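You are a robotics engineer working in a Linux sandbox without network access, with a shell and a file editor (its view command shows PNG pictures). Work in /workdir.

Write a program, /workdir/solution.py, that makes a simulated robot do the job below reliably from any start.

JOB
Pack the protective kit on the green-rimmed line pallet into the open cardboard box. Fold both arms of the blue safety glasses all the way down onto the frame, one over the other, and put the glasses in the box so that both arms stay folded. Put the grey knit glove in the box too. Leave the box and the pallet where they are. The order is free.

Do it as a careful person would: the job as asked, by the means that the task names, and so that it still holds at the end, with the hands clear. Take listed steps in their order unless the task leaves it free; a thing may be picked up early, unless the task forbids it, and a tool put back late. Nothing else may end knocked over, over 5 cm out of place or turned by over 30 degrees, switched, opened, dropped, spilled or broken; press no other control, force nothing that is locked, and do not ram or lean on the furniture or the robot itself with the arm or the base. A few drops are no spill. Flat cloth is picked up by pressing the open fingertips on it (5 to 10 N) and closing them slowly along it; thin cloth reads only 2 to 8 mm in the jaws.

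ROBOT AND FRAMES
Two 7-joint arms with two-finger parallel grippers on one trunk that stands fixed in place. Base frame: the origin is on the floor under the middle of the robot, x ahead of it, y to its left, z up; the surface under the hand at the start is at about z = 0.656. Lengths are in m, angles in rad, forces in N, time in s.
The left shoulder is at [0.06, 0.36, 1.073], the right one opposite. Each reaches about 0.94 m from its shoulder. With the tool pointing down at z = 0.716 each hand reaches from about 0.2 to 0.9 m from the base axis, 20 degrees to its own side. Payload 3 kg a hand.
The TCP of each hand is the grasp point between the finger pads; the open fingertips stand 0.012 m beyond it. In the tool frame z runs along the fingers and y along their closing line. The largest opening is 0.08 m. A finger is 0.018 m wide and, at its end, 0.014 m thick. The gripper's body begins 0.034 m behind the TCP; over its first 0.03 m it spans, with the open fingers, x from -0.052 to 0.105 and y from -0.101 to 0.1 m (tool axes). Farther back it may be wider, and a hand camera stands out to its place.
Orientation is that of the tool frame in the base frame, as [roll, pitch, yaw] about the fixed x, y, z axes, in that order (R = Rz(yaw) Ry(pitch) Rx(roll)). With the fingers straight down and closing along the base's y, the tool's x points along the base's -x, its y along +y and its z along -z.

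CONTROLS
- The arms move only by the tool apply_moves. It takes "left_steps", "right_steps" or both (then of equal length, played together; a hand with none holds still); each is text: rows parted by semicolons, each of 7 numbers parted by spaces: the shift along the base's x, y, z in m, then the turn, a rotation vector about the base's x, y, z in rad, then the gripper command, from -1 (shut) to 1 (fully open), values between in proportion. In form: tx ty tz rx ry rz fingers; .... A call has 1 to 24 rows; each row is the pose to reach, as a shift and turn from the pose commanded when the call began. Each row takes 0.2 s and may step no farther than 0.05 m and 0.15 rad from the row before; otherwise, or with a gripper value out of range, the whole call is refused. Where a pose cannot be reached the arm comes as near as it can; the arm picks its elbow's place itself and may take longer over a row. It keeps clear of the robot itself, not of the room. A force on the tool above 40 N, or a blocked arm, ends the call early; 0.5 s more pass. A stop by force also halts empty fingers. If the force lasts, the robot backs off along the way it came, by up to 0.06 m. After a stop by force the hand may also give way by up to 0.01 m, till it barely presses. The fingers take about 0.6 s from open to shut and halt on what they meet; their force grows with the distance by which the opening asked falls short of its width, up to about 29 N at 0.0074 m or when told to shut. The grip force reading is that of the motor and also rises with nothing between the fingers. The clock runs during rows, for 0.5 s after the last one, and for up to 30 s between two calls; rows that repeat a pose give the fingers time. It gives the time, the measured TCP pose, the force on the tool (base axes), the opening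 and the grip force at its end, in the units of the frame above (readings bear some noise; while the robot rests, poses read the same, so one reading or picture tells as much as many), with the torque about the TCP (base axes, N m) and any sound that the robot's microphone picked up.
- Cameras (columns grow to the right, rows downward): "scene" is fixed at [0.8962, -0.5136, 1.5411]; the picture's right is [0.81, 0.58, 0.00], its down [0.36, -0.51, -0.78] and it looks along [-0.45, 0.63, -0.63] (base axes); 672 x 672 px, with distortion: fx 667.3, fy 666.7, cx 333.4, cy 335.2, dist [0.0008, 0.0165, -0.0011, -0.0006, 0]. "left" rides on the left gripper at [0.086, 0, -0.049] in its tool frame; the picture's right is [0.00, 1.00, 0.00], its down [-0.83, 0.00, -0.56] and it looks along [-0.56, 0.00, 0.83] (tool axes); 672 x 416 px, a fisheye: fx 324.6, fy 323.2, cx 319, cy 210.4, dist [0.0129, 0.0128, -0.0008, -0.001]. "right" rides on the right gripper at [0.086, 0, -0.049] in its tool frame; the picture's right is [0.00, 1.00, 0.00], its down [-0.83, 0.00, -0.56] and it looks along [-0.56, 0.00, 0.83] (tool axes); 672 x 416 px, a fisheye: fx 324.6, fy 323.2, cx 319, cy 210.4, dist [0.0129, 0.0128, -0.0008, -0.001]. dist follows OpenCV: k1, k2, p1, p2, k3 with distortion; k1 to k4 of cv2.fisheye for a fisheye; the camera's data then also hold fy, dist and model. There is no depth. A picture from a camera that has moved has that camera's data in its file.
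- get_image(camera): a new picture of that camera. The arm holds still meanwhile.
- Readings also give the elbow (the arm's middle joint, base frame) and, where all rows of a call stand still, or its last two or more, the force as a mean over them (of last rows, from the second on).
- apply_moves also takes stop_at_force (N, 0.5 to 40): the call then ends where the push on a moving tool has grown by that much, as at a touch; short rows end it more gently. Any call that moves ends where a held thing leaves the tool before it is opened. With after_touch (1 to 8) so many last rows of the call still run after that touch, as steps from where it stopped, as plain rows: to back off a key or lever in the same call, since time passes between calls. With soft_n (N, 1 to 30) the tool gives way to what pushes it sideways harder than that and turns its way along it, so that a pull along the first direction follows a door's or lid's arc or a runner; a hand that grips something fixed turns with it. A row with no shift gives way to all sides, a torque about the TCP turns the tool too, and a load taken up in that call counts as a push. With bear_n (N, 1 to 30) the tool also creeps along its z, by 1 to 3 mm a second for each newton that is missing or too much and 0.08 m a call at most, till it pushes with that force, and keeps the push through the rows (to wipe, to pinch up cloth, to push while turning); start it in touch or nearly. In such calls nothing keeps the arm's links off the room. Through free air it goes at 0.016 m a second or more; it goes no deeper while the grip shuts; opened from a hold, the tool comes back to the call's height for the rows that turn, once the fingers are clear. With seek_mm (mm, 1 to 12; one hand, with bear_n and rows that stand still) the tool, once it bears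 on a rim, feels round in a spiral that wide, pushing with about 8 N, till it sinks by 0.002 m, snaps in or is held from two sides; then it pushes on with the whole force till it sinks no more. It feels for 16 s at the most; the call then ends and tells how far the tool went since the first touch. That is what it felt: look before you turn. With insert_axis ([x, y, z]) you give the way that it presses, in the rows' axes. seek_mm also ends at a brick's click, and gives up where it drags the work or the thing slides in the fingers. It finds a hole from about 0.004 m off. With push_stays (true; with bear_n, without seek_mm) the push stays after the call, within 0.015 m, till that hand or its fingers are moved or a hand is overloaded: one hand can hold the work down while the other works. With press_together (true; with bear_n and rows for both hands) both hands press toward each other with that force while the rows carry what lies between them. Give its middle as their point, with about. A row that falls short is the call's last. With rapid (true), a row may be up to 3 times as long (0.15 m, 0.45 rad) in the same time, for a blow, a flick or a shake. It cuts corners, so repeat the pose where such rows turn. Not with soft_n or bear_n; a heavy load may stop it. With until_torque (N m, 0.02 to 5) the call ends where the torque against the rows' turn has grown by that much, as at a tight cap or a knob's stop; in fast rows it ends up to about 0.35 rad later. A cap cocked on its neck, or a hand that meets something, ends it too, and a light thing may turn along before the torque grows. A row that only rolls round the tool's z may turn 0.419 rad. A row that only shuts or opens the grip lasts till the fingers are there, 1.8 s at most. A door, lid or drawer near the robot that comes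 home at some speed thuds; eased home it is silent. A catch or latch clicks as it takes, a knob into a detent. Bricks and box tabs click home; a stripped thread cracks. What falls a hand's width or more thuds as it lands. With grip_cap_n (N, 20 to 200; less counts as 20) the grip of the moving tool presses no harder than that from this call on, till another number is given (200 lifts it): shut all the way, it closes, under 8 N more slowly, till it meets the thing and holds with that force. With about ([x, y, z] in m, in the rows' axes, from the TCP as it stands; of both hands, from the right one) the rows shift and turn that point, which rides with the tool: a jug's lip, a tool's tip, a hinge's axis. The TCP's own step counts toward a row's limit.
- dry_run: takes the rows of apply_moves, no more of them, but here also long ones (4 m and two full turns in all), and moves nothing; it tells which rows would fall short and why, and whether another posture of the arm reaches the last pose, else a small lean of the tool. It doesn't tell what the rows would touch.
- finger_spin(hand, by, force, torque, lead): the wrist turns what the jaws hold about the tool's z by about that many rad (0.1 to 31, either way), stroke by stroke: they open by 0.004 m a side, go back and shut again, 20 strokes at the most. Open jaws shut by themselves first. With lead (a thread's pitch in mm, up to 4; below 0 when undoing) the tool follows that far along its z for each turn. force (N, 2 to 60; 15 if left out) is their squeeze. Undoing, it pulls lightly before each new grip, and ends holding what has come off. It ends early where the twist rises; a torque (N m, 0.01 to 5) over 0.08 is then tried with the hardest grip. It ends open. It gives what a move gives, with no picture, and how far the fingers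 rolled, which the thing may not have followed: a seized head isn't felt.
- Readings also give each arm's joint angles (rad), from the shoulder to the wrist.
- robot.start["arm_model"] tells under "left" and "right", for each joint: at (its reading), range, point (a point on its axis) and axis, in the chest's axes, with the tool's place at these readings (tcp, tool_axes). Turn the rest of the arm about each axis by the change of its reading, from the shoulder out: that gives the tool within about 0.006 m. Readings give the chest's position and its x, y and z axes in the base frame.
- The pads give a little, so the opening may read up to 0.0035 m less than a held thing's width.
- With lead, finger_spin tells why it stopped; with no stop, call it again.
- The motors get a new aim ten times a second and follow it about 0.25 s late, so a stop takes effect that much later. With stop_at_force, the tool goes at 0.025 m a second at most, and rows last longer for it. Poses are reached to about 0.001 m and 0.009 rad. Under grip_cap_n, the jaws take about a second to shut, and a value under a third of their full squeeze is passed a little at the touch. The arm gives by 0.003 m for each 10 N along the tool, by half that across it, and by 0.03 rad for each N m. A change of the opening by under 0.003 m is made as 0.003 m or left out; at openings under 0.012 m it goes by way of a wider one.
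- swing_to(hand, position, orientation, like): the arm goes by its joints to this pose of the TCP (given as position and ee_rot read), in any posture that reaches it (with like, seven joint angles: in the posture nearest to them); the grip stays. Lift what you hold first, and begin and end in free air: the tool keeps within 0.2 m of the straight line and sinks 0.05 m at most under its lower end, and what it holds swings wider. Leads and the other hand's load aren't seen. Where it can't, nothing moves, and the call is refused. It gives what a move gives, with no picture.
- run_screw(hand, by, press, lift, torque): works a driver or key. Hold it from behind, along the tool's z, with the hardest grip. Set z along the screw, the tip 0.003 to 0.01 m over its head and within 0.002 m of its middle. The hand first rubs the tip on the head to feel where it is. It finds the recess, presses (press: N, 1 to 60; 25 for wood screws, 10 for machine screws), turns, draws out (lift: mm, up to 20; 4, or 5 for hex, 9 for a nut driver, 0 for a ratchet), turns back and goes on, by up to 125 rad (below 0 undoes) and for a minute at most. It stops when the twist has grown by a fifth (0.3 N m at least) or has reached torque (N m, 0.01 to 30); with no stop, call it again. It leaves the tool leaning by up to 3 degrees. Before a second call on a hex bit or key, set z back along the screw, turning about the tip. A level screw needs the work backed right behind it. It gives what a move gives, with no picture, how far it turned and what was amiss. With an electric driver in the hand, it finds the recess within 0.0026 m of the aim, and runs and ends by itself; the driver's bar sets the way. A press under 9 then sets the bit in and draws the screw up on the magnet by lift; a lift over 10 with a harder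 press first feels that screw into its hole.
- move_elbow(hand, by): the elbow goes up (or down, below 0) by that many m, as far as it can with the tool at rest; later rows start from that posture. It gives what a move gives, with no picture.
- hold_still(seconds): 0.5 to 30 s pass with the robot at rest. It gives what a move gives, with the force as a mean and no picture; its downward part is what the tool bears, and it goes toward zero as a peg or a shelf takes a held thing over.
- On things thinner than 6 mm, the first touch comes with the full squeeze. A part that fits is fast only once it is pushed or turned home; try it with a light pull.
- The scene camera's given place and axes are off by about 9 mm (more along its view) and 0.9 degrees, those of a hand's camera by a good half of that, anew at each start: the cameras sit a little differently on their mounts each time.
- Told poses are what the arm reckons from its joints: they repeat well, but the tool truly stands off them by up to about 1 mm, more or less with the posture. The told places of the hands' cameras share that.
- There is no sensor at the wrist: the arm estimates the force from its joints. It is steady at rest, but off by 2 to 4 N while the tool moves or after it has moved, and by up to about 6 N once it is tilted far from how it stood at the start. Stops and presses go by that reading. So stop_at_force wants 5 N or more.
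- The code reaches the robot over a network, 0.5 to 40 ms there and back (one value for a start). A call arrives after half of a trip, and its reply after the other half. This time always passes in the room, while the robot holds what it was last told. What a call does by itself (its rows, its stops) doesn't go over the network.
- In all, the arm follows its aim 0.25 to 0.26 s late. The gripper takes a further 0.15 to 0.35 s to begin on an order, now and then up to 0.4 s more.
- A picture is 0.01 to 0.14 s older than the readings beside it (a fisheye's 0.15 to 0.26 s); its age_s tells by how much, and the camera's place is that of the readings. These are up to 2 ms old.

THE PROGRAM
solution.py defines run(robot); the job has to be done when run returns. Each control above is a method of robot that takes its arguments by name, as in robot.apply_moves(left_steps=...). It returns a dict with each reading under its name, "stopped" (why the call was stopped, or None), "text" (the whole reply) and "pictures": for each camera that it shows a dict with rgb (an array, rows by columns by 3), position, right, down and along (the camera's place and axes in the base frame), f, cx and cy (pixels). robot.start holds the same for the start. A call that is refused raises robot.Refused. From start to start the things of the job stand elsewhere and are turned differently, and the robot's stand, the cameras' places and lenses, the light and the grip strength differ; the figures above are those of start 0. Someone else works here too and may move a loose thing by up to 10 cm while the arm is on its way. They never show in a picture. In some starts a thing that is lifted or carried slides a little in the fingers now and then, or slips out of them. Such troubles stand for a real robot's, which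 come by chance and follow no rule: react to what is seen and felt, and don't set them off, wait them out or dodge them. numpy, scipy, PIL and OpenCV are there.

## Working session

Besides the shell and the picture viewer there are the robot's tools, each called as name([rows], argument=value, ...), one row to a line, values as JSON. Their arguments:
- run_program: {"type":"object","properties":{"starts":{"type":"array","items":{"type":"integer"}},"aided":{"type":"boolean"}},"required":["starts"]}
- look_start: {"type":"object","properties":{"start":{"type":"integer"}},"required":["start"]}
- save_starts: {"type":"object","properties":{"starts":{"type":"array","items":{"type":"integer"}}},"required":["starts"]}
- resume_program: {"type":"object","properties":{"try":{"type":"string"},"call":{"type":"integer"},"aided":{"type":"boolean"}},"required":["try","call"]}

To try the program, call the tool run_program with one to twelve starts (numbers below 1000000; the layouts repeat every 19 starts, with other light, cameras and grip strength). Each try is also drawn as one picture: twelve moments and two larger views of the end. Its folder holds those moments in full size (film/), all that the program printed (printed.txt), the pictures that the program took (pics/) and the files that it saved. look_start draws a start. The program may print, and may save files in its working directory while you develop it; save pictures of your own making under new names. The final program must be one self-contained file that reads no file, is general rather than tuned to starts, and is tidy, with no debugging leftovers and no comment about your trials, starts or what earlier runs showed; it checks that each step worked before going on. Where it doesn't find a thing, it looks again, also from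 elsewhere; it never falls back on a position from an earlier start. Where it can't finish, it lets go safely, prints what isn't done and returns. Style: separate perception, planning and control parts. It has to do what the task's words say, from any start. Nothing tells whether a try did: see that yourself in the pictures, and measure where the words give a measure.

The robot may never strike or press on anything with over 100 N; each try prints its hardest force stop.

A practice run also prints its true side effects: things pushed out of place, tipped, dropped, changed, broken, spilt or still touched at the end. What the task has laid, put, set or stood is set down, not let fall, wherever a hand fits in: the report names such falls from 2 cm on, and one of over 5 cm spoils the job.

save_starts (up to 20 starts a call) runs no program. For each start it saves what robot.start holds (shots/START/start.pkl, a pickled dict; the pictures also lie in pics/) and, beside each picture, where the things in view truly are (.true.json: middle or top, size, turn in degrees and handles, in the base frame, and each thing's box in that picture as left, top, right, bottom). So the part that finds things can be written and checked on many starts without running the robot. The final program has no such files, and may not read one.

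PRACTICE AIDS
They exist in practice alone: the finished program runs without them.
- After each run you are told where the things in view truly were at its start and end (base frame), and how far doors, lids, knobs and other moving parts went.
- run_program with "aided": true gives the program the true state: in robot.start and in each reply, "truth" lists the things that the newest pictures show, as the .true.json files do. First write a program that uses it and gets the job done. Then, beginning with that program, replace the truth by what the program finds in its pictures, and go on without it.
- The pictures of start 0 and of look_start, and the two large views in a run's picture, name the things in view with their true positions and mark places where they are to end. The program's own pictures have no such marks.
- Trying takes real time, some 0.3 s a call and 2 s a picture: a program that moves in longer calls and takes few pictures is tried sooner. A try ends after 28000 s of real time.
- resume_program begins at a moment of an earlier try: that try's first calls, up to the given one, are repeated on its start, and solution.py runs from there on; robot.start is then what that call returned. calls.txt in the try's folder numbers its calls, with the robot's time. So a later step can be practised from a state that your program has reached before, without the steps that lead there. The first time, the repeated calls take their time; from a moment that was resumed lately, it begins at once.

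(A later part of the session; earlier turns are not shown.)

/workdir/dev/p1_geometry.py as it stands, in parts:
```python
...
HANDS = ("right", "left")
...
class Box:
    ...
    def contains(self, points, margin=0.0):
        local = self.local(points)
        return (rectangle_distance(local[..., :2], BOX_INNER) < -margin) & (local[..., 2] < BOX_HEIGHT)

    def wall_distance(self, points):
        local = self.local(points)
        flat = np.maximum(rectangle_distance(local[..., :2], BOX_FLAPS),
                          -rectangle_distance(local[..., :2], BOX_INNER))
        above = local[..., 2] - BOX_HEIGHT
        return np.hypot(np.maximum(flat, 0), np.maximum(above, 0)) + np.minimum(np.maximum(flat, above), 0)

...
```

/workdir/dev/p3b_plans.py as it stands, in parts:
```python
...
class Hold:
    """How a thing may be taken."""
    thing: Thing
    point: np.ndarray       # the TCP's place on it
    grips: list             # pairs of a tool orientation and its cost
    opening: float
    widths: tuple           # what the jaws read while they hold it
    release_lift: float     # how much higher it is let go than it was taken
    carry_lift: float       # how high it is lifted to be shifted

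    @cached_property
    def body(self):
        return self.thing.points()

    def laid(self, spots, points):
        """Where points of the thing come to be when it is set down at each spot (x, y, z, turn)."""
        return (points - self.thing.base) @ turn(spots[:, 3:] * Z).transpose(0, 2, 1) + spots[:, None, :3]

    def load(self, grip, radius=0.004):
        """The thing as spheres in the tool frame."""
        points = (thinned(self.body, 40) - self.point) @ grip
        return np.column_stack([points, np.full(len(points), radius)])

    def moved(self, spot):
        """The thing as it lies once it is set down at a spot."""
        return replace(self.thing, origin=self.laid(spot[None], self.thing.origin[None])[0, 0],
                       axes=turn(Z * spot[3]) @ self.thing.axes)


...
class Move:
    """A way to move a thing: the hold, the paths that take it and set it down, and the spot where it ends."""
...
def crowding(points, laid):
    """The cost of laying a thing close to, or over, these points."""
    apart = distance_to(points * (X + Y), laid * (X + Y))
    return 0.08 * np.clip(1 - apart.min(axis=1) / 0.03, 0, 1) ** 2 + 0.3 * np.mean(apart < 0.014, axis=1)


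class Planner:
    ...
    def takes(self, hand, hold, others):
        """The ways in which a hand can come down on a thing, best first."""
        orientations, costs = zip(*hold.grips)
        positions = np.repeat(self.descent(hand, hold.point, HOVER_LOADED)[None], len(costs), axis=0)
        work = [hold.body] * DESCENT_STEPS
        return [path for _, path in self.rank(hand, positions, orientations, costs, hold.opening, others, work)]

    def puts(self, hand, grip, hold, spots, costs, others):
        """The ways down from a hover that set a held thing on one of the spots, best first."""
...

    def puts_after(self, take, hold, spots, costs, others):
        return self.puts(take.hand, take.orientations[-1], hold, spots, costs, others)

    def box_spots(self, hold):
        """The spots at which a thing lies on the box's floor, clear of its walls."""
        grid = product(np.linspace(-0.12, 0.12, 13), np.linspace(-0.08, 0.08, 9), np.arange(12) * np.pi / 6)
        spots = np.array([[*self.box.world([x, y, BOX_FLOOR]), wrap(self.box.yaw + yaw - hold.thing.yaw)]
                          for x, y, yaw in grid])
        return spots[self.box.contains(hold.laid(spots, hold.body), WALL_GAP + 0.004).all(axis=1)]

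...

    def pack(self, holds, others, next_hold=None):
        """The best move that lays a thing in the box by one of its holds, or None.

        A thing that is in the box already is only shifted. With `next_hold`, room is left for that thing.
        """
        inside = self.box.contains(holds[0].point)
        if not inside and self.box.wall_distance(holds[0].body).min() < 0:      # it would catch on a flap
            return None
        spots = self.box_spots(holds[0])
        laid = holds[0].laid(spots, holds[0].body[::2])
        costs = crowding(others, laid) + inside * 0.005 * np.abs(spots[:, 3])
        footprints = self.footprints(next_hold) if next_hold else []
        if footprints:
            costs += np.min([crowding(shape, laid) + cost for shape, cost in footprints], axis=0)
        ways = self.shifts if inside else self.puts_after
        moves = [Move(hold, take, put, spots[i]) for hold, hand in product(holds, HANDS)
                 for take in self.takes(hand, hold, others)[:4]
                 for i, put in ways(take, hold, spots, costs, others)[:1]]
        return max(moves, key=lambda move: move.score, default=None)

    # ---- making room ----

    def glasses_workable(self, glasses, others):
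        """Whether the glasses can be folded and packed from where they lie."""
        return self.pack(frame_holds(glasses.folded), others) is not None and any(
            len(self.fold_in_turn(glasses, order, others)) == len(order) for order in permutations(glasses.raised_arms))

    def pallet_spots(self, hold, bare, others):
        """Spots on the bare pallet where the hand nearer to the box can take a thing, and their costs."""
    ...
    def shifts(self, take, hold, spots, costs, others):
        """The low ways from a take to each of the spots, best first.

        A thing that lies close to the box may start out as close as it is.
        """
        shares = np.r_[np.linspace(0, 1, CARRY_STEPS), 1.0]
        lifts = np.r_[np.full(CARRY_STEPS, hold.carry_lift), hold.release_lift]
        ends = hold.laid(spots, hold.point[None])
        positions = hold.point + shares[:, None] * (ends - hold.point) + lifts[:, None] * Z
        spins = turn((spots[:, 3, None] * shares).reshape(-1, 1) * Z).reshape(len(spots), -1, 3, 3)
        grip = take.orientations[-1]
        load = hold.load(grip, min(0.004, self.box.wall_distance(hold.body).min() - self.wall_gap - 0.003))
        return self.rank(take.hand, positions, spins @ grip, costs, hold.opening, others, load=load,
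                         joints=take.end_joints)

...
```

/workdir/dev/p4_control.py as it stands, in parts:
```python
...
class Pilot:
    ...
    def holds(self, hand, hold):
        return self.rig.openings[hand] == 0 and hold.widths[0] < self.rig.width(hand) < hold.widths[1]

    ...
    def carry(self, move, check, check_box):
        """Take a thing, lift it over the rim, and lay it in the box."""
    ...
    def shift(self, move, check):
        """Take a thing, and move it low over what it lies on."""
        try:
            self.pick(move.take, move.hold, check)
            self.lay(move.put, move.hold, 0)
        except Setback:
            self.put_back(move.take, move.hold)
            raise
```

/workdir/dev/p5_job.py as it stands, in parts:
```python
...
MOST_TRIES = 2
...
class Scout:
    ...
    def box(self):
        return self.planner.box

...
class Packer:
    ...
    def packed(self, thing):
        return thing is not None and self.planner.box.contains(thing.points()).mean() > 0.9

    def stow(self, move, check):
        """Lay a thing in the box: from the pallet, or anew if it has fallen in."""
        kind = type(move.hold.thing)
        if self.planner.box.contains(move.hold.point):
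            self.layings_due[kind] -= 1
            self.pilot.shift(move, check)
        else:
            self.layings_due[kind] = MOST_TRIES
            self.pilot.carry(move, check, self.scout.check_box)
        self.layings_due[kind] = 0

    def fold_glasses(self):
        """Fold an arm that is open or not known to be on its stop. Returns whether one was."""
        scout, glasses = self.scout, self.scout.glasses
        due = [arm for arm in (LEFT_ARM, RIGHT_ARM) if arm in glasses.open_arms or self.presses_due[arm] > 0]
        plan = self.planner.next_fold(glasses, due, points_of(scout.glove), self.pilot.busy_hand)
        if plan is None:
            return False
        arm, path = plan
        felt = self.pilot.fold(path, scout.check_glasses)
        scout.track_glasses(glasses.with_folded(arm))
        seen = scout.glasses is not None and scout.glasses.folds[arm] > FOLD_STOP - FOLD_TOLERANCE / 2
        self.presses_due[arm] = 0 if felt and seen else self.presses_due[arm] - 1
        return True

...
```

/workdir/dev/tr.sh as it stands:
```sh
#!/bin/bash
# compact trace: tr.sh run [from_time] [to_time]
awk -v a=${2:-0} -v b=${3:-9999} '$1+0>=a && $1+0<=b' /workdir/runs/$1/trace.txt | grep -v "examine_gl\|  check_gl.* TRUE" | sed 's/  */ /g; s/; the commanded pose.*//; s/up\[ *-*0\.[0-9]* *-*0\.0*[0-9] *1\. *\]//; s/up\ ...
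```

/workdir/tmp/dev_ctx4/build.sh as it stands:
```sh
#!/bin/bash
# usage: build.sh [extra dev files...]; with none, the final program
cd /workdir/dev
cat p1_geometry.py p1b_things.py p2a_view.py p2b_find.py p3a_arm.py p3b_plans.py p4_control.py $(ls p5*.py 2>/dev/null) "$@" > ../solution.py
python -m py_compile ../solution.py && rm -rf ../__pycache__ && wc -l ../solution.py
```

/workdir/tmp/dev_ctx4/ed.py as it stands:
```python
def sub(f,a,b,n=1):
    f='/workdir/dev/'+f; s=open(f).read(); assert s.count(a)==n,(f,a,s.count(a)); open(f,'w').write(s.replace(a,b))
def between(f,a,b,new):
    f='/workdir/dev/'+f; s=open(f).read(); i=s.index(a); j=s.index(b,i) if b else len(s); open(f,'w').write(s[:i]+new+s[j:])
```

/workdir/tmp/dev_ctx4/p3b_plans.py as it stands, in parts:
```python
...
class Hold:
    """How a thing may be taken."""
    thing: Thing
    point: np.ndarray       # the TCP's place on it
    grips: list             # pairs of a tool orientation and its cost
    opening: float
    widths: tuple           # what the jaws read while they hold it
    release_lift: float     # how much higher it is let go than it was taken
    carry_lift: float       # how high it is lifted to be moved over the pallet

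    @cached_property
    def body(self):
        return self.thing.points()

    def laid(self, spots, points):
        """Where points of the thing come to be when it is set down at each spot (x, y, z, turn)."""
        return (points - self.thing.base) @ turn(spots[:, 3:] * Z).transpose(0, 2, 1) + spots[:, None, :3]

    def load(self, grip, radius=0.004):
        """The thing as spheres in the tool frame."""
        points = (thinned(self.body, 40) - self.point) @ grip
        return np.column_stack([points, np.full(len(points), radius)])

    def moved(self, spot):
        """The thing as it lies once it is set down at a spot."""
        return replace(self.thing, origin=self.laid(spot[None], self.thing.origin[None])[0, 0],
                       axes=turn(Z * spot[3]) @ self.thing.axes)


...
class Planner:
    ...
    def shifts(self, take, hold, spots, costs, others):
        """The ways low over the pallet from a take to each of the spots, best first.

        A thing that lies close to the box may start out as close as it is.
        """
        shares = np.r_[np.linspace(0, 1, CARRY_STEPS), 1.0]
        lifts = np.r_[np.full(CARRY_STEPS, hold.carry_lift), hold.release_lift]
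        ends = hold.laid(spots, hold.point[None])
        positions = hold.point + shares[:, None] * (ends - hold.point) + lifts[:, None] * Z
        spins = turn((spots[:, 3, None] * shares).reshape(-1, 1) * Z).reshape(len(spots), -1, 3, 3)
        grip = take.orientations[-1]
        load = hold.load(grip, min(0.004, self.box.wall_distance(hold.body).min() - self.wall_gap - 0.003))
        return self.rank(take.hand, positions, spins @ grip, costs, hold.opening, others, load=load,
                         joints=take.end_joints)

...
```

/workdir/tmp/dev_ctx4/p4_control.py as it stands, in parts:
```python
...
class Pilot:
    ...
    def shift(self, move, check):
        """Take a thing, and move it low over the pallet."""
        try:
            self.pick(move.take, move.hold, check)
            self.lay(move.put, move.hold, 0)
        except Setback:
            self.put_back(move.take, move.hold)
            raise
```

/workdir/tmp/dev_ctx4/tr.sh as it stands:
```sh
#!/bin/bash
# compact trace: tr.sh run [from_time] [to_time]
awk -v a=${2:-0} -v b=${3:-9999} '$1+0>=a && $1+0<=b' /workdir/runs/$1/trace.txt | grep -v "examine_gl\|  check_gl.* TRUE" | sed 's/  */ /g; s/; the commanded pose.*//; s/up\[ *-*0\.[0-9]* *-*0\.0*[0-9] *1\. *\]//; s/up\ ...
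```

```bash
cd /workdir && for s in 57 59 63 66; do echo == $s; dev/tr.sh 021_start$s | sed -n '/>carry/,$p' | grep -v "measure_box\|feel False\|put_back\|!carry" | cut -c1-150; done
```

```text
== 57
107.5 #67 >carry l[[ 0.469 -0.193 0.741] s17]l[[0.565 0.169 0.748] s23] at[-0.052 0. 0.021] turn139
126.0 #78 check_grip w0.0376 z0.741
131.3 #79 check_grip w0.0376 z1.101
139.5 #84 LET GO at z 0.924
179.8 #115 find_glasses G[0.517 0.143 0.727] y-148  f[88.1 87.7] TRUE [0.517, 0.143, 0.746] y-148.0 tilt0 f[88.0, 88.0] pic24
179.8 #115 track_glasses off289mm/140d G[0.517 0.143 0.727] y-148  f[88.1 87.7] TRUE [0.517, 0.143, 0.746] y-148.0 tilt0 f[88.0, 88.0] pic24
188.8 #120 track_glove off3mm/2d V[ 0.611 -0.052 0.72 ] y-38 t1 mid[ 0.681 -0.1 0.72 ] TRUE [0.688, -0.103, 0.733] pic25
188.8 #120 >fold l[[0.533 0.141 1.035] s14]
211.7 #131 feel True left0.0073 F[-0.8, 0.3, 3.2] w0.0000 clr31
221.5 #137 track_glasses off1mm/-0d G[0.516 0.143 0.727] y-148  f[87.8 87.3] TRUE [0.516, 0.143, 0.746] y-148.0 tilt0 f[88.0, 88.0] pic28
221.5 #137 >fold l[[0.524 0.121 1.035] s4]
238.4 #147 feel True left0.0071 F[0.3, -0.8, 4.8] w0.0000 clr19
246.6 #153 track_glasses off1mm/0d G[0.516 0.143 0.727] y-148  f[88.4 87.3] TRUE [0.516, 0.143, 0.746] y-148.0 tilt0 f[88.0, 88.0] pic31
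246.6 #153 >shift l[[0.56 0.17 0.748] s15]l[[0.566 0.168 0.749] s23] at[-0.052 -0. 0.021] turn-1
261.5 #163 check_grip w0.0378 z0.748
264.0 #164 check_grip w0.0378 z0.769
277.6 #172 track_glasses off0mm/3d G[0.522 0.142 0.727] y-146  f[88. 87.8] TRUE [0.521, 0.141, 0.746] y-146.0 tilt0 f[88.0, 88.0] pic34
277.6 #172 >carry l[[ 0.644 -0.078 0.737] s4]l[[0.526 0.276 0.755] s9] at[0.043 0. 0.017] turn69
295.0 #182 check_grip w0.0164 z0.737
300.3 #183 check_grip w0.0034 z1.101
309.3 #188 LET GO at z 0.869
327.8 #200 track_glasses off0mm/0d G[0.522 0.142 0.726] y-146  f[87.9 87.5] TRUE [0.521, 0.141, 0.746] y-146.0 tilt0 f[88.0, 88.0] pic39
341.1 #210 track_glove off330mm/64d V[0.477 0.249 0.726] y26 t1 mid[0.551 0.292 0.726] TRUE [0.559, 0.296, 0.739] pic41
341.1 #210 >shift l[[0.515 0.268 0.743] s-3]l[[0.504 0.256 0.755] s10] at[ 0.043 -0. 0.017] turn5
354.7 #220 check_grip w0.0162 z0.744
357.9 #221 check_grip w0.0027 z0.775
360.3 #222 feel True left0.0077 F[0.2, -0.8, 7.7] w0.0027 clr26
370.0 #229 track_glove off4mm/2d V[0.47 0.231 0.726] y33 t1 mid[0.539 0.282 0.726] TRUE [0.545, 0.287, 0.739] pic44
374.4 #233 track_glasses off1mm/-0d G[0.521 0.141 0.727] y-146  f[88.6 87.5] TRUE [0.521, 0.141, 0.746] y-146.0 tilt0 f[88.0, 88.0] pic45
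376.3 #234 END cpu 17
== 59
 99.6 #67 >carry r[[ 0.44 -0.088 0.741] s-18]r[[0.484 0.153 0.748] s22] at[0.052 0. 0.021] turn-166
115.9 #77 check_grip w0.0376 z0.740
121.2 #78 check_grip w0.0376 z1.101
131.9 #83 LET GO at z 0.865
182.3 #123 find_glasses G[0.446 0.117 0.726] y38  f[88.5 89. ] TRUE [0.445, 0.118, 0.746] y37.0 tilt0 f[88.0, 88.0] pic26
182.3 #123 track_glasses off189mm/-166d G[0.446 0.117 0.726] y38  f[88.5 89. ] TRUE [0.445, 0.118, 0.746] y37.0 tilt0 f[88.0, 88.0] pic26
190.4 #128 track_glove off2mm/2d V[ 0.662 -0.098 0.72 ] y-39 t1 mid[ 0.731 -0.148 0.72 ] TRUE [0.738, -0.153, 0.733] pic27
190.4 #128 >fold r[[0.435 0.127 1.035] s12]
209.4 #138 feel True left0.0075 F[0.3, 1.2, 1.8] w0.0000 clr36
217.8 #144 track_glasses off1mm/-1d G[0.445 0.118 0.726] y37  f[88.5 88.4] TRUE [0.445, 0.118, 0.746] y37.0 tilt0 f[88.0, 88.0] pic30
217.8 #144 >fold r[[0.444 0.144 1.035] s11]
236.3 #154 feel True left0.0070 F[1.9, 1.3, 2.7] w0.0000 clr48
244.9 #160 track_glasses off2mm/0d G[0.445 0.116 0.726] y37  f[88.3 88.7] TRUE [0.445, 0.116, 0.746] y38.0 tilt0 f[88.0, 88.0] pic33
244.9 #160 >shift r[[0.487 0.147 0.747] s-18]r[[0.483 0.153 0.748] s15] at[0.052 0. 0.021] turn1
265.8 #170 check_grip w0.0376 z0.747
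268.3 #171 check_grip w0.0376 z0.770
286.6 #179 track_glasses off6mm/-1d G[0.441 0.115 0.726] y38  f[87.9 88.9] TRUE [0.44, 0.115, 0.746] y38.0 tilt0 f[88.0, 88.0] pic36
286.6 #179 >carry r[[ 0.695 -0.125 0.737] s20]r[[0.562 0.233 0.755] s11] at[0.043 0. 0.017] turn-13
306.6 #190 check_grip w0.0081 z0.737
312.0 #191 check_grip w0.0081 z1.100
321.8 #196 LET GO at z 0.869
338.0 #209 track_glasses off1mm/1d G[0.441 0.114 0.726] y39  f[88.1 88.5] TRUE [0.44, 0.115, 0.746] y38.0 tilt0 f[88.0, 88.0] pic41
352.6 #219 track_glove off402mm/-16d V[0.531 0.282 0.726] y-54 t1 mid[0.585 0.216 0.726] TRUE [0.589, 0.209, 0.739] pic43
352.6 #219 >shift r[[0.556 0.247 0.743] s3]r[[0.52 0.247 0.755] s15] at[ 0.043 -0. 0.017] turn3
368.9 #230 check_grip w0.0163 z0.743
372.5 #231 check_grip w0.0046 z0.775
375.1 #232 feel True left0.0076 F[1.1, -1.4, 2.2] w0.0046 clr28
388.5 #240 track_glove off1mm/-1d V[0.494 0.281 0.726] y-52 t1 mid[0.55 0.217 0.726] TRUE [0.553, 0.211, 0.739] pic46
392.4 #244 track_glasses off0mm/-0d G[0.442 0.114 0.726] y39  f[88.2 88.8] TRUE [0.44, 0.115, 0.746] y38.0 tilt0 f[88.0, 88.0] pic47
394.6 #245 END cpu 24
== 63
113.1 #67 >carry l[[ 0.513 -0.17 0.741] s2]l[[0.723 0.141 0.748] s7] at[0.052 0. 0.021] turn-135
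131.8 #78 check_grip w0.0376 z0.742
137.3 #79 check_grip w0.0376 z1.100
148.2 #84 LET GO at z 0.864
201.3 #124 find_glasses G[0.679 0.109 0.726] y31  f[87.9 88.1] TRUE [0.678, 0.111, 0.746] y31.0 tilt0 f[88.0, 88.0] pic26
201.3 #124 track_glasses off314mm/-135d G[0.679 0.109 0.726] y31  f[87.9 88.1] TRUE [0.678, 0.111, 0.746] y31.0 tilt0 f[88.0, 88.0] pic26
212.1 #129 track_glove off0mm/1d V[ 0.661 -0.098 0.72 ] y-39 t1 mid[ 0.73 -0.148 0.72 ] TRUE [0.738, -0.153, 0.733] pic27
212.1 #129 >fold l[[0.669 0.121 1.035] s10]
233.4 #140 feel True left0.0079 F[-1.8, 0.1, 2.1] w0.0000 clr33
243.9 #146 track_glasses off1mm/0d G[0.678 0.109 0.726] y31  f[89.1 87.7] TRUE [0.679, 0.111, 0.746] y31.0 tilt0 f[88.0, 88.0] pic30
243.9 #146 >fold l[[0.679 0.135 1.035] s2]
261.6 #156 feel True left0.0088 F[-0.5, -0.1, 2.7] w0.0000 clr26
270.8 #162 track_glasses off0mm/0d G[0.678 0.109 0.726] y31  f[89.2 88.2] TRUE [0.679, 0.111, 0.746] y31.0 tilt0 f[88.0, 88.0] pic33
270.8 #162 >shift l[[0.722 0.136 0.747] s-2]l[[0.723 0.139 0.748] s6] at[ 0.052 -0. 0.021] turn-0
285.8 #172 check_grip w0.0376 z0.747
288.3 #173 check_grip w0.0376 z0.769
314.3 #193 find_glasses G[0.681 0.108 0.726] y30  f[88.1 88.4] TRUE [0.68, 0.11, 0.746] y30.0 tilt0 f[88.0, 88.0] pic39
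314.3 #193 track_glasses off4mm/-2d G[0.681 0.108 0.726] y30  f[88.1 88.4] TRUE [0.68, 0.11, 0.746] y30.0 tilt0 f[88.0, 88.0] pic39
330.1 #202 bare_top TRUE [0.738, -0.153, 0.733] pic41
330.1 #202 >shift r[[ 0.695 -0.125 0.737] s8]r[[ 0.515 -0.155 0.749] s58] at[0.043 0. 0.017] turn0
347.2 #212 check_grip w0.0187 z0.739
352.4 #213 check_grip w0.0067 z0.768
354.8 #214 feel True left0.0075 F[0.1, 0.2, 4.3] w0.0068 clr57
365.0 #221 track_glove off3mm/1d V[ 0.483 -0.131 0.72 ] y-38 t1 mid[ 0.552 -0.18 0.72 ] TRUE [0.558, -0.184, 0.733] pic44
372.0 #226 >carry l[[ 0.516 -0.158 0.737] s20]l[[0.812 0.158 0.755] s3] at[0.043 0. 0.017] turn-50
389.1 #237 check_grip w0.0085 z0.737
394.4 #238 check_grip w0.0085 z1.100
408.4 #243 LET GO at z 0.870
425.7 #255 track_glasses off1mm/0d G[0.68 0.108 0.726] y30  f[88.3 88.3] TRUE [0.68, 0.11, 0.746] y30.0 tilt0 f[88.0, 88.0] pic50
440.4 #265 track_glove off478mm/-52d V[0.818 0.21 0.726] y-90 t1 mid[0.823 0.125 0.726] TRUE [0.823, 0.116, 0.739] pic52
440.4 #265 >shift l[[0.818 0.167 0.743] s3]l[[0.813 0.155 0.755] s4] at[0.043 0. 0.017] turn1
458.9 #276 check_grip w0.0178 z0.743
462.0 #277 check_grip w0.0083 z0.776
478.9 #285 track_glove off3mm/-0d V[0.814 0.201 0.726] y-89 t1 mid[0.82 0.116 0.726] TRUE [0.821, 0.107, 0.739] pic55
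483.2 #289 track_glasses off0mm/-0d G[0.68 0.108 0.726] y30  f[88.6 88.5] TRUE [0.68, 0.11, 0.746] y30.0 tilt0 f[88.0, 88.0] pic56
485.6 #290 END cpu 31
== 66
108.2 #67 >carry l[[ 0.548 -0.201 0.741] s17]l[[0.524 0.109 0.748] s14] at[-0.052 0. 0.021] turn-147
129.5 #78 check_grip w0.0375 z0.742
134.9 #79 check_grip w0.0375 z1.099
142.7 #84 LET GO at z 1.040
180.8 #115 find_glasses G[0.551 0.155 0.727] y63  f[88.1 87.6] TRUE [0.551, 0.154, 0.746] y64.0 tilt0 f[88.0, 88.0] pic24
180.8 #115 track_glasses off384mm/-146d G[0.551 0.155 0.727] y63  f[88.1 87.6] TRUE [0.551, 0.154, 0.746] y64.0 tilt0 f[88.0, 88.0] pic24
185.9 #119 track_glove off0mm/0d V[ 0.611 -0.097 0.72 ] y-39 t1 mid[ 0.68 -0.147 0.72 ] TRUE [0.688, -0.153, 0.733] pic25
185.9 #119 >fold l[[0.532 0.167 1.035] s12]
207.2 #130 feel True left0.0064 F[-0.3, -0.2, 1.6] w0.0000 clr32
215.9 #136 track_glasses off2mm/-0d G[0.55 0.156 0.726] y63  f[88.6 88.7] TRUE [0.551, 0.154, 0.746] y64.0 tilt0 f[88.0, 88.0] pic28
215.9 #136 >fold l[[0.532 0.152 1.035] s15]
233.0 #146 feel True left0.0073 F[-0.1, -1.4, 1.4] w0.0000 clr38
241.0 #152 track_glasses off1mm/-1d G[0.551 0.156 0.726] y62  f[88.3 88.5] TRUE [0.551, 0.154, 0.746] y63.0 tilt0 f[88.0, 88.0] pic31
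241.0 #152 >shift l[[0.527 0.11 0.747] s4]l[[0.523 0.109 0.748] s10] at[-0.052 0. 0.021] turn0
256.3 #162 check_grip w0.0380 z0.747
258.8 #163 check_grip w0.0380 z0.768
271.8 #171 track_glasses off2mm/2d G[0.548 0.156 0.726] y65  f[88.3 88.6] TRUE [0.549, 0.155, 0.746] y66.0 tilt0 f[88.0, 88.0] pic34
271.8 #171 >carry r[[ 0.644 -0.125 0.737] s12]r[[0.412 0.11 0.755] s6] at[ 0.043 -0. 0.017] turn102
290.8 #182 check_grip w0.0164 z0.739
296.3 #183 check_grip w0.0029 z1.099
304.7 #188 LET GO at z 0.869
319.7 #201 track_glasses off0mm/0d G[0.548 0.156 0.726] y66  f[88.8 88.7] TRUE [0.549, 0.155, 0.746] y66.0 tilt0 f[88.0, 88.0] pic39
331.1 #210 track_glove off279mm/99d V[0.395 0.079 0.726] y60 t1 mid[0.433 0.155 0.726] TRUE [0.437, 0.162, 0.739] pic41
331.1 #210 >shift l[[0.416 0.116 0.743] s3]l[[0.412 0.108 0.755] s2] at[0.043 0. 0.017] turn3
349.0 #221 check_grip w0.0161 z0.743
352.1 #222 check_grip w0.0026 z0.774
354.8 #223 feel True left0.0065 F[-0.3, -0.9, 3.9] w0.0025 clr24
368.5 #230 track_glove off2mm/2d V[0.392 0.072 0.726] y65 t1 mid[0.423 0.151 0.726] TRUE [0.427, 0.158, 0.739] pic44
373.3 #234 track_glasses off0mm/-0d G[0.548 0.156 0.726] y65  f[88.6 88.4] TRUE [0.549, 0.155, 0.746] y66.0 tilt0 f[88.0, 88.0] pic45
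375.3 #235 END cpu 22
```

```bash
cd /workdir && dev/tr.sh 012_start21 95 175; sed -n 78,86p runs/012_start21/calls.txt | cut -c1-420; echo; sed -n 122,128p runs/020_start39/calls.txt | cut -c1-420; grep -n "LOADED_STEP =" runs/012_start21/solution.py
```

```text
100.2 #67 track_glasses G[ 0.487 -0.068 0.72 ] y-153  f[84.7 87. ] TRUE [0.486, -0.067, 0.74] y-153.0 tilt0 f[85.1, 87.0] pic14
100.2 #67 >carry r[[ 0.441 -0.091 0.741] s1]r[[0.485 0.152 0.748] s22] at[0.052 0. 0.021] turn-169
114.6 #75 feel False left0.0003 F[1.8, -3.4, 0.1] w0.0701 clr21
116.2 #76 check_grip w0.0378 z0.741
121.5 #77 check_grip w0.0375 z1.100
131.7 #81 STOP stopped in row 18 (right hand): the held thing left the tool
131.7 #81 >put_back r[[ 0.441 -0.091 0.741] s1]
136.8 #84 !carry Setback('the right hand was stopped: stopped in row 18 (right hand): the held thing left the tool
156.5 #100 find_glasses G[0.495 0.135 0.725] y52  f[83.5 78.2] TRUE [0.494, 0.136, 0.746] y52.0 tilt0 f[84.6, 77.0] pic21
156.5 #100 track_glasses G[0.495 0.135 0.725] y52  f[83.5 78.2] TRUE [0.494, 0.136, 0.746] y52.0 tilt0 f[84.6, 77.0] pic21
166.4 #105 measure_box True B[0.515 0.191 0.72 ] y7.9 TRUE [0.511, 0.193, 0.726] y8.0
172.9 #110 track_glove V[ 0.662 -0.101 0.72 ] y-38 t1 mid[ 0.732 -0.149 0.72 ] TRUE [0.738, -0.153, 0.733] pic23
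172.9 #110 >fold r[[0.485 0.159 1.035] s14]
78 126.5 s swing_to
79 127.5 s hold_still
80 127.5 s get_image
81 131.7 s apply_moves
82 133.0 s apply_moves
83 134.7 s apply_moves
84 136.8 s apply_moves
85 140.1 s swing_to
86 141.0 s apply_moves

122 204.5 s swing_to
123 205.5 s hold_still
124 205.5 s get_image
125 209.6 s apply_moves
126 211.3 s apply_moves
127 213.0 s apply_moves
128 215.1 s apply_moves
1241:LOADED_STEP = 0.018         # with a thing in the hand,
```

```bash
cd /workdir/dev && python - <<'E'
from ed import *
between('p3b_plans.py','    def pack(self','    # ---- making room','''    def pack(self, holds, others, next_hold=None):
        """The best move that lays a thing in the box by one of its holds, or None.

        With `next_hold`, room is left in the box for that thing.
        """
        if self.box.wall_distance(holds[0].body).min() < 0 and not self.box.contains(holds[0].point):
            return None                                             # it would catch on a flap
        spots = self.box_spots(holds[0])
        laid = holds[0].laid(spots, holds[0].body[::2])
        costs = crowding(others, laid)
        footprints = self.footprints(next_hold) if next_hold else []
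        if footprints:
            costs += np.min([crowding(shape, laid) + cost for shape, cost in footprints], axis=0)
        moves = [Move(hold, take, put, spots[i]) for hold, hand in product(holds, HANDS)
                 for take in self.takes(hand, hold, others)[:4]
                 for i, put in self.puts(hand, take.orientations[-1], hold, spots, costs, others)[:1]]
        return max(moves, key=lambda move: move.score, default=None)

''')
sub('p3b_plans.py','''    def puts_after(self, take, hold, spots, costs, others):
        return self.puts(take.hand, take.orientations[-1], hold, spots, costs, others)

''','')
sub('p3b_plans.py','"""The low ways from a take to each of the spots, best first.','"""The ways low over the pallet from a take to each of the spots, best first.')
sub('p3b_plans.py','# how high it is lifted to be shifted','# how high it is lifted to be moved over the pallet')
sub('p4_control.py','"""Take a thing, and move it low over what it lies on."""','"""Take a thing, and move it low over the pallet."""')
between('p5_job.py','    def stow(self','    def fold_glasses','''    def stow(self, move, check):
        """Lay a thing in the box: from the pallet, or anew if it has fallen in."""
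        kind = type(move.hold.thing)
        self.layings_due[kind] = self.layings_due[kind] - 1 if self.packed(move.hold.thing) else MOST_TRIES
        self.pilot.carry(move, check, self.scout.check_box)
        self.layings_due[kind] = 0

''')
E
./build.sh x_log.py x_inbox.py x_trace.py
```

```text
1953 ../solution.py
```

run_program(starts=[58,67], aided=true)

```text
start 58: the program ran to its end; ended at 431 s after 270 calls; force stops 0; side effects: glasses was dropped, not set down; safety glasses was let fall 17 cm into its place; picture: runs/022_start58/film.png
truly, at the start (base frame, m): glasses left arm middle [0.467, -0.288, 0.82], turned to 0.0 degrees (shut 0.0, open 88.0); glasses right arm middle [0.534, -0.161, 0.82], turned to 0.0 degrees (shut 0.0, open 88.0); safety glasses middle [0.513, -0.232, 0.74], turned 59.0 degrees; open carton top [0.647, 0.195, 0.726], turned -85.0 degrees; knit glove middle [0.688, -0.153, 0.733]; open cardboard box middle [0.644, 0.193, 0.84], turned -85.0 degrees
truly, at the end (base frame, m): glasses left arm middle [0.652, 0.247, 0.769], turned to 88.0 degrees (shut 0.0, open 88.0); glasses right arm middle [0.628, 0.236, 0.769], turned to 88.0 degrees (shut 0.0, open 88.0); safety glasses middle [0.638, 0.257, 0.746], turned -173.0 degrees; open carton top [0.647, 0.195, 0.726], turned -85.0 degrees; knit glove middle [0.726, 0.067, 0.799]; open cardboard box middle [0.644, 0.193, 0.84], turned -85.0 degrees
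truly, parts that move: glasses left arm turns from 0 (shut) to 88 (open) degrees: 0 at the start, 0 to 88 on the way, 88 at the end; glasses right arm turns from 0 (shut) to 88 (open) degrees: 0 at the start, 0 to 88 on the way, 88 at the end; first pallet turntable turns from 0 (shut) to 360 (open) degrees: 0 at the start, 0 to 0 on the way, 0 at the end; conveyor roller turns from 0 (shut) to 360 (open) degrees: 0 at the start, 0 to 0 on the way, 0 at the end; conveyor roller turns from 0 (shut) to 360 (open) degrees: 0 at the start, 0 to 0 on the way, 0 at the end; conveyor roller turns from 0 (shut) to 360 (open) degrees: 0 at the start, 0 to 0 on the way, 0 at the end; conveyor roller turns from 0 (shut) to 360 (open) degrees: 0 at the start, 0 to 0 on the way, 0 at the end; conveyor roller turns from 0 (shut) to 360 (open) degrees: 0 at the start, 0 to 0 on the way, 0 at the end
Looking again: let go on purpose.
Looking again: let go on purpose.
Not done: the glove is not seen in the box.

start 67: the program ran to its end; ended at 690 s after 442 calls; force stops 0; side effects: glasses was dropped, not set down; safety glasses was let fall 17 cm into its place; picture: runs/022_start67/film.png
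truly, at the start (base frame, m): glasses left arm middle [0.52, -0.118, 0.82], turned to 0.0 degrees (shut 0.0, open 88.0); glasses right arm middle [0.517, -0.262, 0.82], turned to 0.0 degrees (shut 0.0, open 88.0); safety glasses middle [0.504, -0.189, 0.74], turned -94.0 degrees; open carton top [0.648, 0.109, 0.726], turned -7.0 degrees; knit glove middle [0.688, -0.203, 0.733]; open cardboard box middle [0.65, 0.106, 0.84], turned -7.0 degrees
truly, at the end (base frame, m): glasses left arm middle [0.569, 0.069, 0.769], turned to 88.0 degrees (shut 0.0, open 88.0); glasses right arm middle [0.579, 0.094, 0.769], turned to 88.0 degrees (shut 0.0, open 88.0); safety glasses middle [0.586, 0.072, 0.746], turned 52.0 degrees; open carton top [0.648, 0.109, 0.726], turned -7.0 degrees; knit glove middle [0.519, -0.401, 0.688]; open cardboard box middle [0.65, 0.106, 0.84], turned -7.0 degrees; second core drill carriage lock middle [0.554, 0.808, 1.094], turned to 0.0 degrees (shut 0.0, open 180.0)
truly, parts that move: glasses left arm turns from 0 (shut) to 88 (open) degrees: 0 at the start, 0 to 88 on the way, 88 at the end; glasses right arm turns from 0 (shut) to 88 (open) degrees: 0 at the start, 0 to 88 on the way, 88 at the end; second core drill carriage lock turns from 0 (shut) to 180 (open) degrees: 0 at the start, 0 to 0 on the way, 0 at the end; first pallet turntable turns from 0 (shut) to 360 (open) degrees: 0 at the start, 0 to 0 on the way, 0 at the end; conveyor roller turns from 0 (shut) to 360 (open) degrees: 0 at the start, 0 to 0.1 on the way, -0 at the end; conveyor roller turns from 0 (shut) to 360 (open) degrees: 0 at the start, 0 to 0 on the way, -0 at the end; conveyor roller turns from 0 (shut) to 360 (open) degrees: 0 at the start,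 0 to 0.1 on the way, -0 at the end; conveyor roller turns from 0 (shut) to 360 (open) degrees: 0 at the start, 0 to 0.1 on the way, -0 at the end
Looking again: let go on purpose.
Looking again: the left hand stopped in row 7 (left hand): the held thing left the tool.
Looking again: the left hand does not hold its thing.
Looking again: the glove is not where it was.
Looking again: the glove is not where it was.
Looking again: the glove is not where it was.
Looking again: the glove is not where it was.
Looking again: the glove is not where it was.
Not done: the glove is not seen in the box.
```

```bash
cd /workdir && dev/tr.sh 022_start67 290 700 | grep -v "measure_box\|track_glasses\|!carry" | cut -c1-165
```

```text
301.3 #182 bare_top TRUE [0.688, -0.203, 0.733] pic36
301.3 #182 >shift r[[ 0.644 -0.176 0.737] s20]r[[ 0.434 -0.176 0.749] s73] at[0.043 0. 0.017] turn0
314.2 #190 feel False left0.0005 F[-0.7, 1.1, 0.4] w0.0799 clr32
318.2 #192 check_grip w0.0140 z0.737
323.3 #193 check_grip w0.0076 z0.769
326.0 #194 feel True left0.0056 F[-3.0, 2.2, 2.4] w0.0076 clr57
337.0 #201 track_glove off4mm/2d V[ 0.397 -0.152 0.72 ] y-36 t1 mid[ 0.469 -0.198 0.72 ] TRUE [0.478, -0.202, 0.733] pic39
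344.1 #206 >carry l[[ 0.432 -0.177 0.737] s20]l[[0.706 0.115 0.755] s1] at[ 0.043 -0. 0.017] turn-32
356.3 #214 feel False left0.0009 F[0.6, -0.1, 1.4] w0.0799 clr38
359.6 #216 check_grip w0.0148 z0.738
361.4 #217 STOP stopped in row 7 (left hand): the held thing left the tool
361.4 #217 >put_back l[[ 0.432 -0.177 0.737] s20]
371.4 #225 spot_box True B[0.651 0.106 0.72 ] y-7.4 TRUE [0.648, 0.109, 0.726] y-7.0
386.1 #237 track_glove off16mm/18d V[ 0.396 -0.168 0.72 ] y-18 t1 mid[ 0.478 -0.189 0.72 ] TRUE [0.487, -0.19, 0.733] pic46
386.1 #237 >carry l[[ 0.437 -0.181 0.737] s20]l[[0.706 0.115 0.755] s0] at[0.043 0. 0.017] turn-50
398.2 #245 feel False left0.0005 F[-0.9, 0.3, 0.4] w0.0799 clr41
402.0 #247 check_grip w0.0144 z0.737
407.3 #248 !check_grip Setback('the left hand does not hold its thing')
407.3 #248 >put_back l[[ 0.437 -0.181 0.737] s20]
437.8 #274 track_glove off347mm/175d V[ 0.615 -0.438 0.72 ] y158 t1 mid[ 0.534 -0.41 0.72 ] TRUE [0.519, -0.401, 0.688] pic54
450.9 #282 bare_top TRUE [0.519, -0.401, 0.688] pic56
450.9 #282 >shift r[[ 0.575 -0.421 0.737] s20]r[[ 0.595 -0.2 0.749] s64] at[ 0.043 -0. 0.017] turn60
461.2 #289 !check_glove Moved('the glove is not where it was')
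461.2 #289 >put_back r[[ 0.575 -0.421 0.737] s20]
475.6 #298 spot_box True B[0.651 0.107 0.72 ] y172.6 TRUE [0.648, 0.109, 0.726] y-7.0
493.2 #311 track_glove off14mm/-5d V[ 0.605 -0.449 0.72 ] y153 t1 mid[ 0.528 -0.414 0.72 ] TRUE [0.519, -0.401, 0.688] pic62
504.7 #319 bare_top TRUE [0.519, -0.401, 0.688] pic64
504.7 #319 >shift r[[ 0.567 -0.429 0.737] s20]r[[ 0.569 -0.227 0.749] s66] at[ 0.043 -0. 0.017] turn30
515.5 #326 !check_glove Moved('the glove is not where it was')
515.5 #326 >put_back r[[ 0.567 -0.429 0.737] s20]
529.7 #335 spot_box True B[0.651 0.107 0.72 ] y172.6 TRUE [0.648, 0.109, 0.726] y-7.0
548.1 #348 track_glove off9mm/3d V[ 0.61 -0.441 0.72 ] y156 t1 mid[ 0.531 -0.41 0.72 ] TRUE [0.519, -0.401, 0.688] pic70
560.8 #356 bare_top TRUE [0.519, -0.401, 0.688] pic72
560.8 #356 >shift r[[ 0.571 -0.423 0.737] s20]r[[ 0.592 -0.202 0.749] s65] at[ 0.043 -0. 0.017] turn60
571.1 #363 !check_glove Moved('the glove is not where it was')
571.1 #363 >put_back r[[ 0.571 -0.423 0.737] s20]
585.4 #372 spot_box True B[0.651 0.107 0.72 ] y-7.4 TRUE [0.648, 0.109, 0.726] y-7.0
603.1 #385 track_glove off11mm/-3d V[ 0.605 -0.45 0.72 ] y152 t1 mid[ 0.527 -0.415 0.72 ] TRUE [0.519, -0.401, 0.688] pic78
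614.6 #393 bare_top TRUE [0.519, -0.401, 0.688] pic80
614.6 #393 >shift r[[ 0.567 -0.43 0.737] s20]r[[ 0.569 -0.228 0.749] s65] at[0.043 0. 0.017] turn30
625.0 #400 !check_glove Moved('the glove is not where it was')
625.0 #400 >put_back r[[ 0.567 -0.43 0.737] s20]
639.4 #409 spot_box True B[0.651 0.107 0.72 ] y-7.5 TRUE [0.648, 0.109, 0.726] y-7.0
657.8 #422 track_glove off8mm/2d V[ 0.609 -0.443 0.72 ] y155 t1 mid[ 0.53 -0.411 0.72 ] TRUE [0.519, -0.401, 0.688] pic86
670.0 #430 bare_top TRUE [0.519, -0.401, 0.688] pic88
670.0 #430 >shift r[[ 0.57 -0.425 0.737] s20]r[[ 0.572 -0.223 0.749] s67] at[0.043 0. 0.017] turn30
680.6 #437 !check_glove Moved('the glove is not where it was')
680.6 #437 >put_back r[[ 0.57 -0.425 0.737] s20]
689.9 #442 END cpu 34
```

View /workdir/runs/022_start67/film.png

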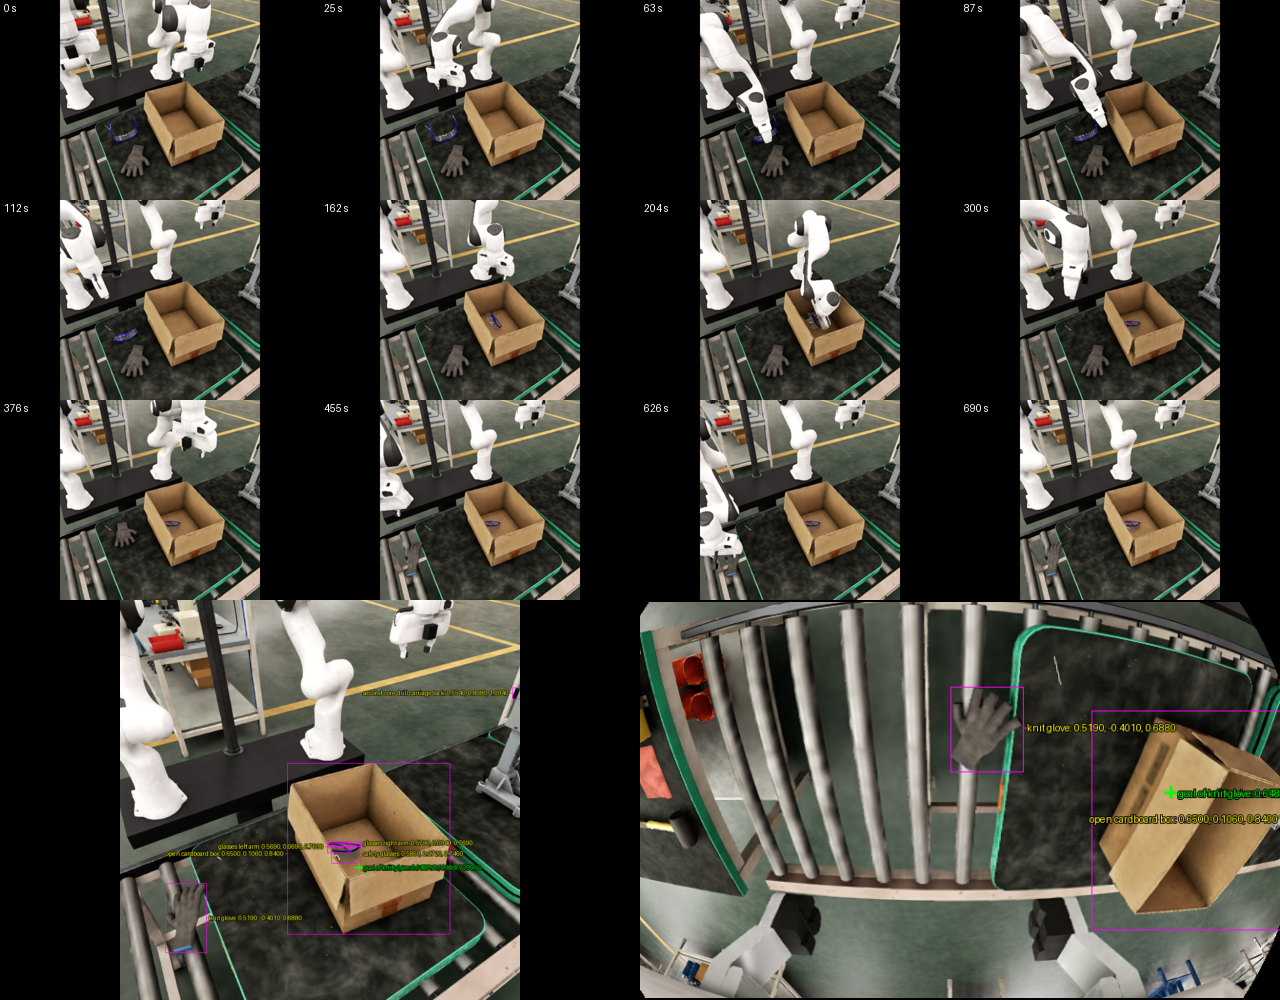

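```bash
cd /workdir && python - <<'E'
import glob,re
for f in sorted(glob.glob('runs/0[12]*/trace.txt')):
    L=open(f).read().split('\n'); 
    for i,l in enumerate(L):
        m=re.search(r'>(carry|shift) (\w)\[.*at\[ *0\.(043|16)',l)
        if m:
            out=[]
            for k in L[i+1:]:
                if re.search(r'>(carry|shift|fold)|track_|END|put_back',k): break
                t=k.split()[0] if k.split() else ''
                if 'check_grip w' in k: out.append(re.search(r'w[\d.]+ z[\d.]+',k).group(0)[3:].replace(' z','@')+'(%s)'%k.split()[1])
                elif 'feel' in k and not out: out.append(re.search(r'F\[.*\]',k).group(0).replace(' ','')+k.split()[1])
                elif 'left the tool' in k or 'does not hold' in k: out.append('SLIP'); break
            if len(out)>1: print(f[5:-10].replace('_start','_'),m.group(1)[0],m.group(2),m.group(3),' '.join(out))
E
```

```text
012_11 c r 043 F[-1.8,-1.1,0.4]#135 SLIP
012_6 c l 043 F[1.3,-0.4,-0.2]#154 SLIP
014_16 c l 043 F[-0.5,0.0,0.3]#187 SLIP
014_29 s r 043 F[-1.5,0.6,-0.6]#129 SLIP
020_46 c r 043 F[1.0,0.3,1.4]#158 SLIP
022_67 c l 043 F[0.6,-0.1,1.4]#214 SLIP
022_67 c l 043 F[-0.9,0.3,0.4]#245 SLIP
```

```bash
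cd /workdir && cat > dev/t_grips.py <<'E'
import glob,re,sys
for f in sorted(glob.glob('/workdir/runs/%s*/trace.txt'%(sys.argv[1] if sys.argv[1:] else '0[12]'))):
    L=open(f).read().split('\n'); 
    for i,l in enumerate(L):
        m=re.search(r'>(carry|shift) (\w)\[.*at\[ *0\.(0[34]\d|16)',l)
        if m:
            out=[]
            for k in L[i+1:]:
                if re.search(r'>(carry|shift|fold)|track_|END|put_back',k): break
                g=re.search(r'check_grip +w0\.0(\d+) z([\d.]+)',k)
                if g: out.append('%s@%s'%g.groups()+('(%s)'%k.split()[1] if len(out)==1 else ''))
                elif 'feel' in k and not out: out.append(k.split()[1])
                elif 'left the tool' in k or 'does not hold' in k: out.append('SLIP'); break
            if len(out)>1: print(f.split('/')[-2].replace('_start','_'),m.group(1)[0],m.group(2),m.group(3),' '.join(out))
E
python dev/t_grips.py
```

```text
012_10 s r 043 #180 080@0.738(#181) 077@0.769
012_10 c l 043 #199 140@0.737(#200) 067@1.099 067@0.775
012_11 c r 043 #135 143@0.737(#136) 070@1.100 SLIP
012_11 c r 043 #174 073@0.736(#175) 073@1.101 070@0.775
012_21 c r 043 #216 115@0.737(#217) 084@1.100 081@0.775
012_24 s r 16 #147 067@0.741(#148) 061@0.755
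012_24 c l 043 #166 190@0.737(#167) 066@1.099 066@0.775
012_28 c r 043 #118 080@0.737(#119) 073@1.101 073@0.775
012_6 s r 043 #135 169@0.738(#136) 034@0.768
012_6 c l 043 #154 171@0.738(#155) SLIP
012_6 c l 043 #181 083@0.737(#182) 081@1.100 081@0.776
013_0 c l 043 #99 079@0.736(#101) 079@1.100 079@0.774
013_12 c l 043 #126 139@0.737(#128) 022@1.100 022@0.775
013_13 c r 043 #116 136@0.739(#118) 064@1.098 064@0.775
013_15 s r 043 #108 148@0.739(#110) 076@0.768
013_15 c l 043 #132 148@0.737(#134) 076@1.099 067@0.776
013_18 s r 043 #108 136@0.738(#110) 068@0.767
013_18 c l 043 #132 073@0.737(#134) 073@1.100 073@0.775
013_4 c r 043 #141 086@0.737(#143) 086@1.100 086@0.775
013_7 c r 043 #119 155@0.738(#121) 025@1.099 022@0.775
013_8 c r 043 #98 080@0.737(#101) 077@1.100 077@0.775
014_14 c r 043 #119 076@0.737(#122) 076@1.100 076@0.775
014_16 c l 043 #187 144@0.739(#189) SLIP
014_16 c l 043 #215 144@0.738(#217) 070@1.100 067@0.775
014_17 c l 043 #128 074@0.736(#130) 074@1.100
014_17 c l 043 #163 080@0.738(#165) 080@1.099 080@0.775
014_23 c r 043 #102 066@0.737(#104) 066@1.100 066@0.775
014_29 s r 043 #129 177@0.737(#131) SLIP
014_29 c l 043 #166 174@0.737(#168) 174@1.100 171@0.775
014_30 c r 043 #116 078@0.737(#118) 078@1.100 077@0.775
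014_31 c l 043 #186 140@0.736(#188) 139@1.100 066@0.775
014_43 s r 043 #120 182@0.737(#123) 032@0.768
014_43 c l 043 #145 182@0.737(#148) 178@1.100 035@0.775
018_27 c r 043 #88 072@0.737(#90) 072@1.100 072@0.775
019_37 c l 043 #105 078@0.738(#107) 077@1.099 077@0.776
020_39 s r 043 #176 078@0.736(#179) 078@0.770
020_39 c l 043 #201 090@0.737(#206) 088@1.100 088@0.775
020_46 c r 043 #158 157@0.738(#160) SLIP
020_46 c r 043 #187 064@0.737(#189) 064@1.100 064@0.775
020_51 c r 043 #142 131@0.738(#144) 069@1.099 067@0.775
020_52 c r 043 #141 178@0.737(#143) 117@1.099 022@0.775
021_57 c l 043 #180 164@0.737(#182) 034@1.101
021_57 s l 043 #218 162@0.744(#220) 027@0.775
021_59 c r 043 #187 081@0.737(#190) 081@1.100
021_59 s r 043 #228 163@0.743(#230) 046@0.775
021_63 s r 043 #210 187@0.739(#212) 067@0.768
021_63 c l 043 #234 085@0.737(#237) 085@1.100
021_63 s l 043 #273 178@0.743(#276) 083@0.776
021_66 c r 043 #180 164@0.739(#182) 029@1.099
021_66 s l 043 #219 161@0.743(#221) 026@0.774
022_58 s r 043 #195 077@0.737(#198) 077@0.769
022_58 c l 043 #220 173@0.737(#223) 038@1.101
022_67 s r 043 #190 140@0.737(#192) 076@0.769
022_67 c l 043 #214 148@0.738(#216) SLIP
022_67 c l 043 #245 144@0.737(#247) SLIP
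```

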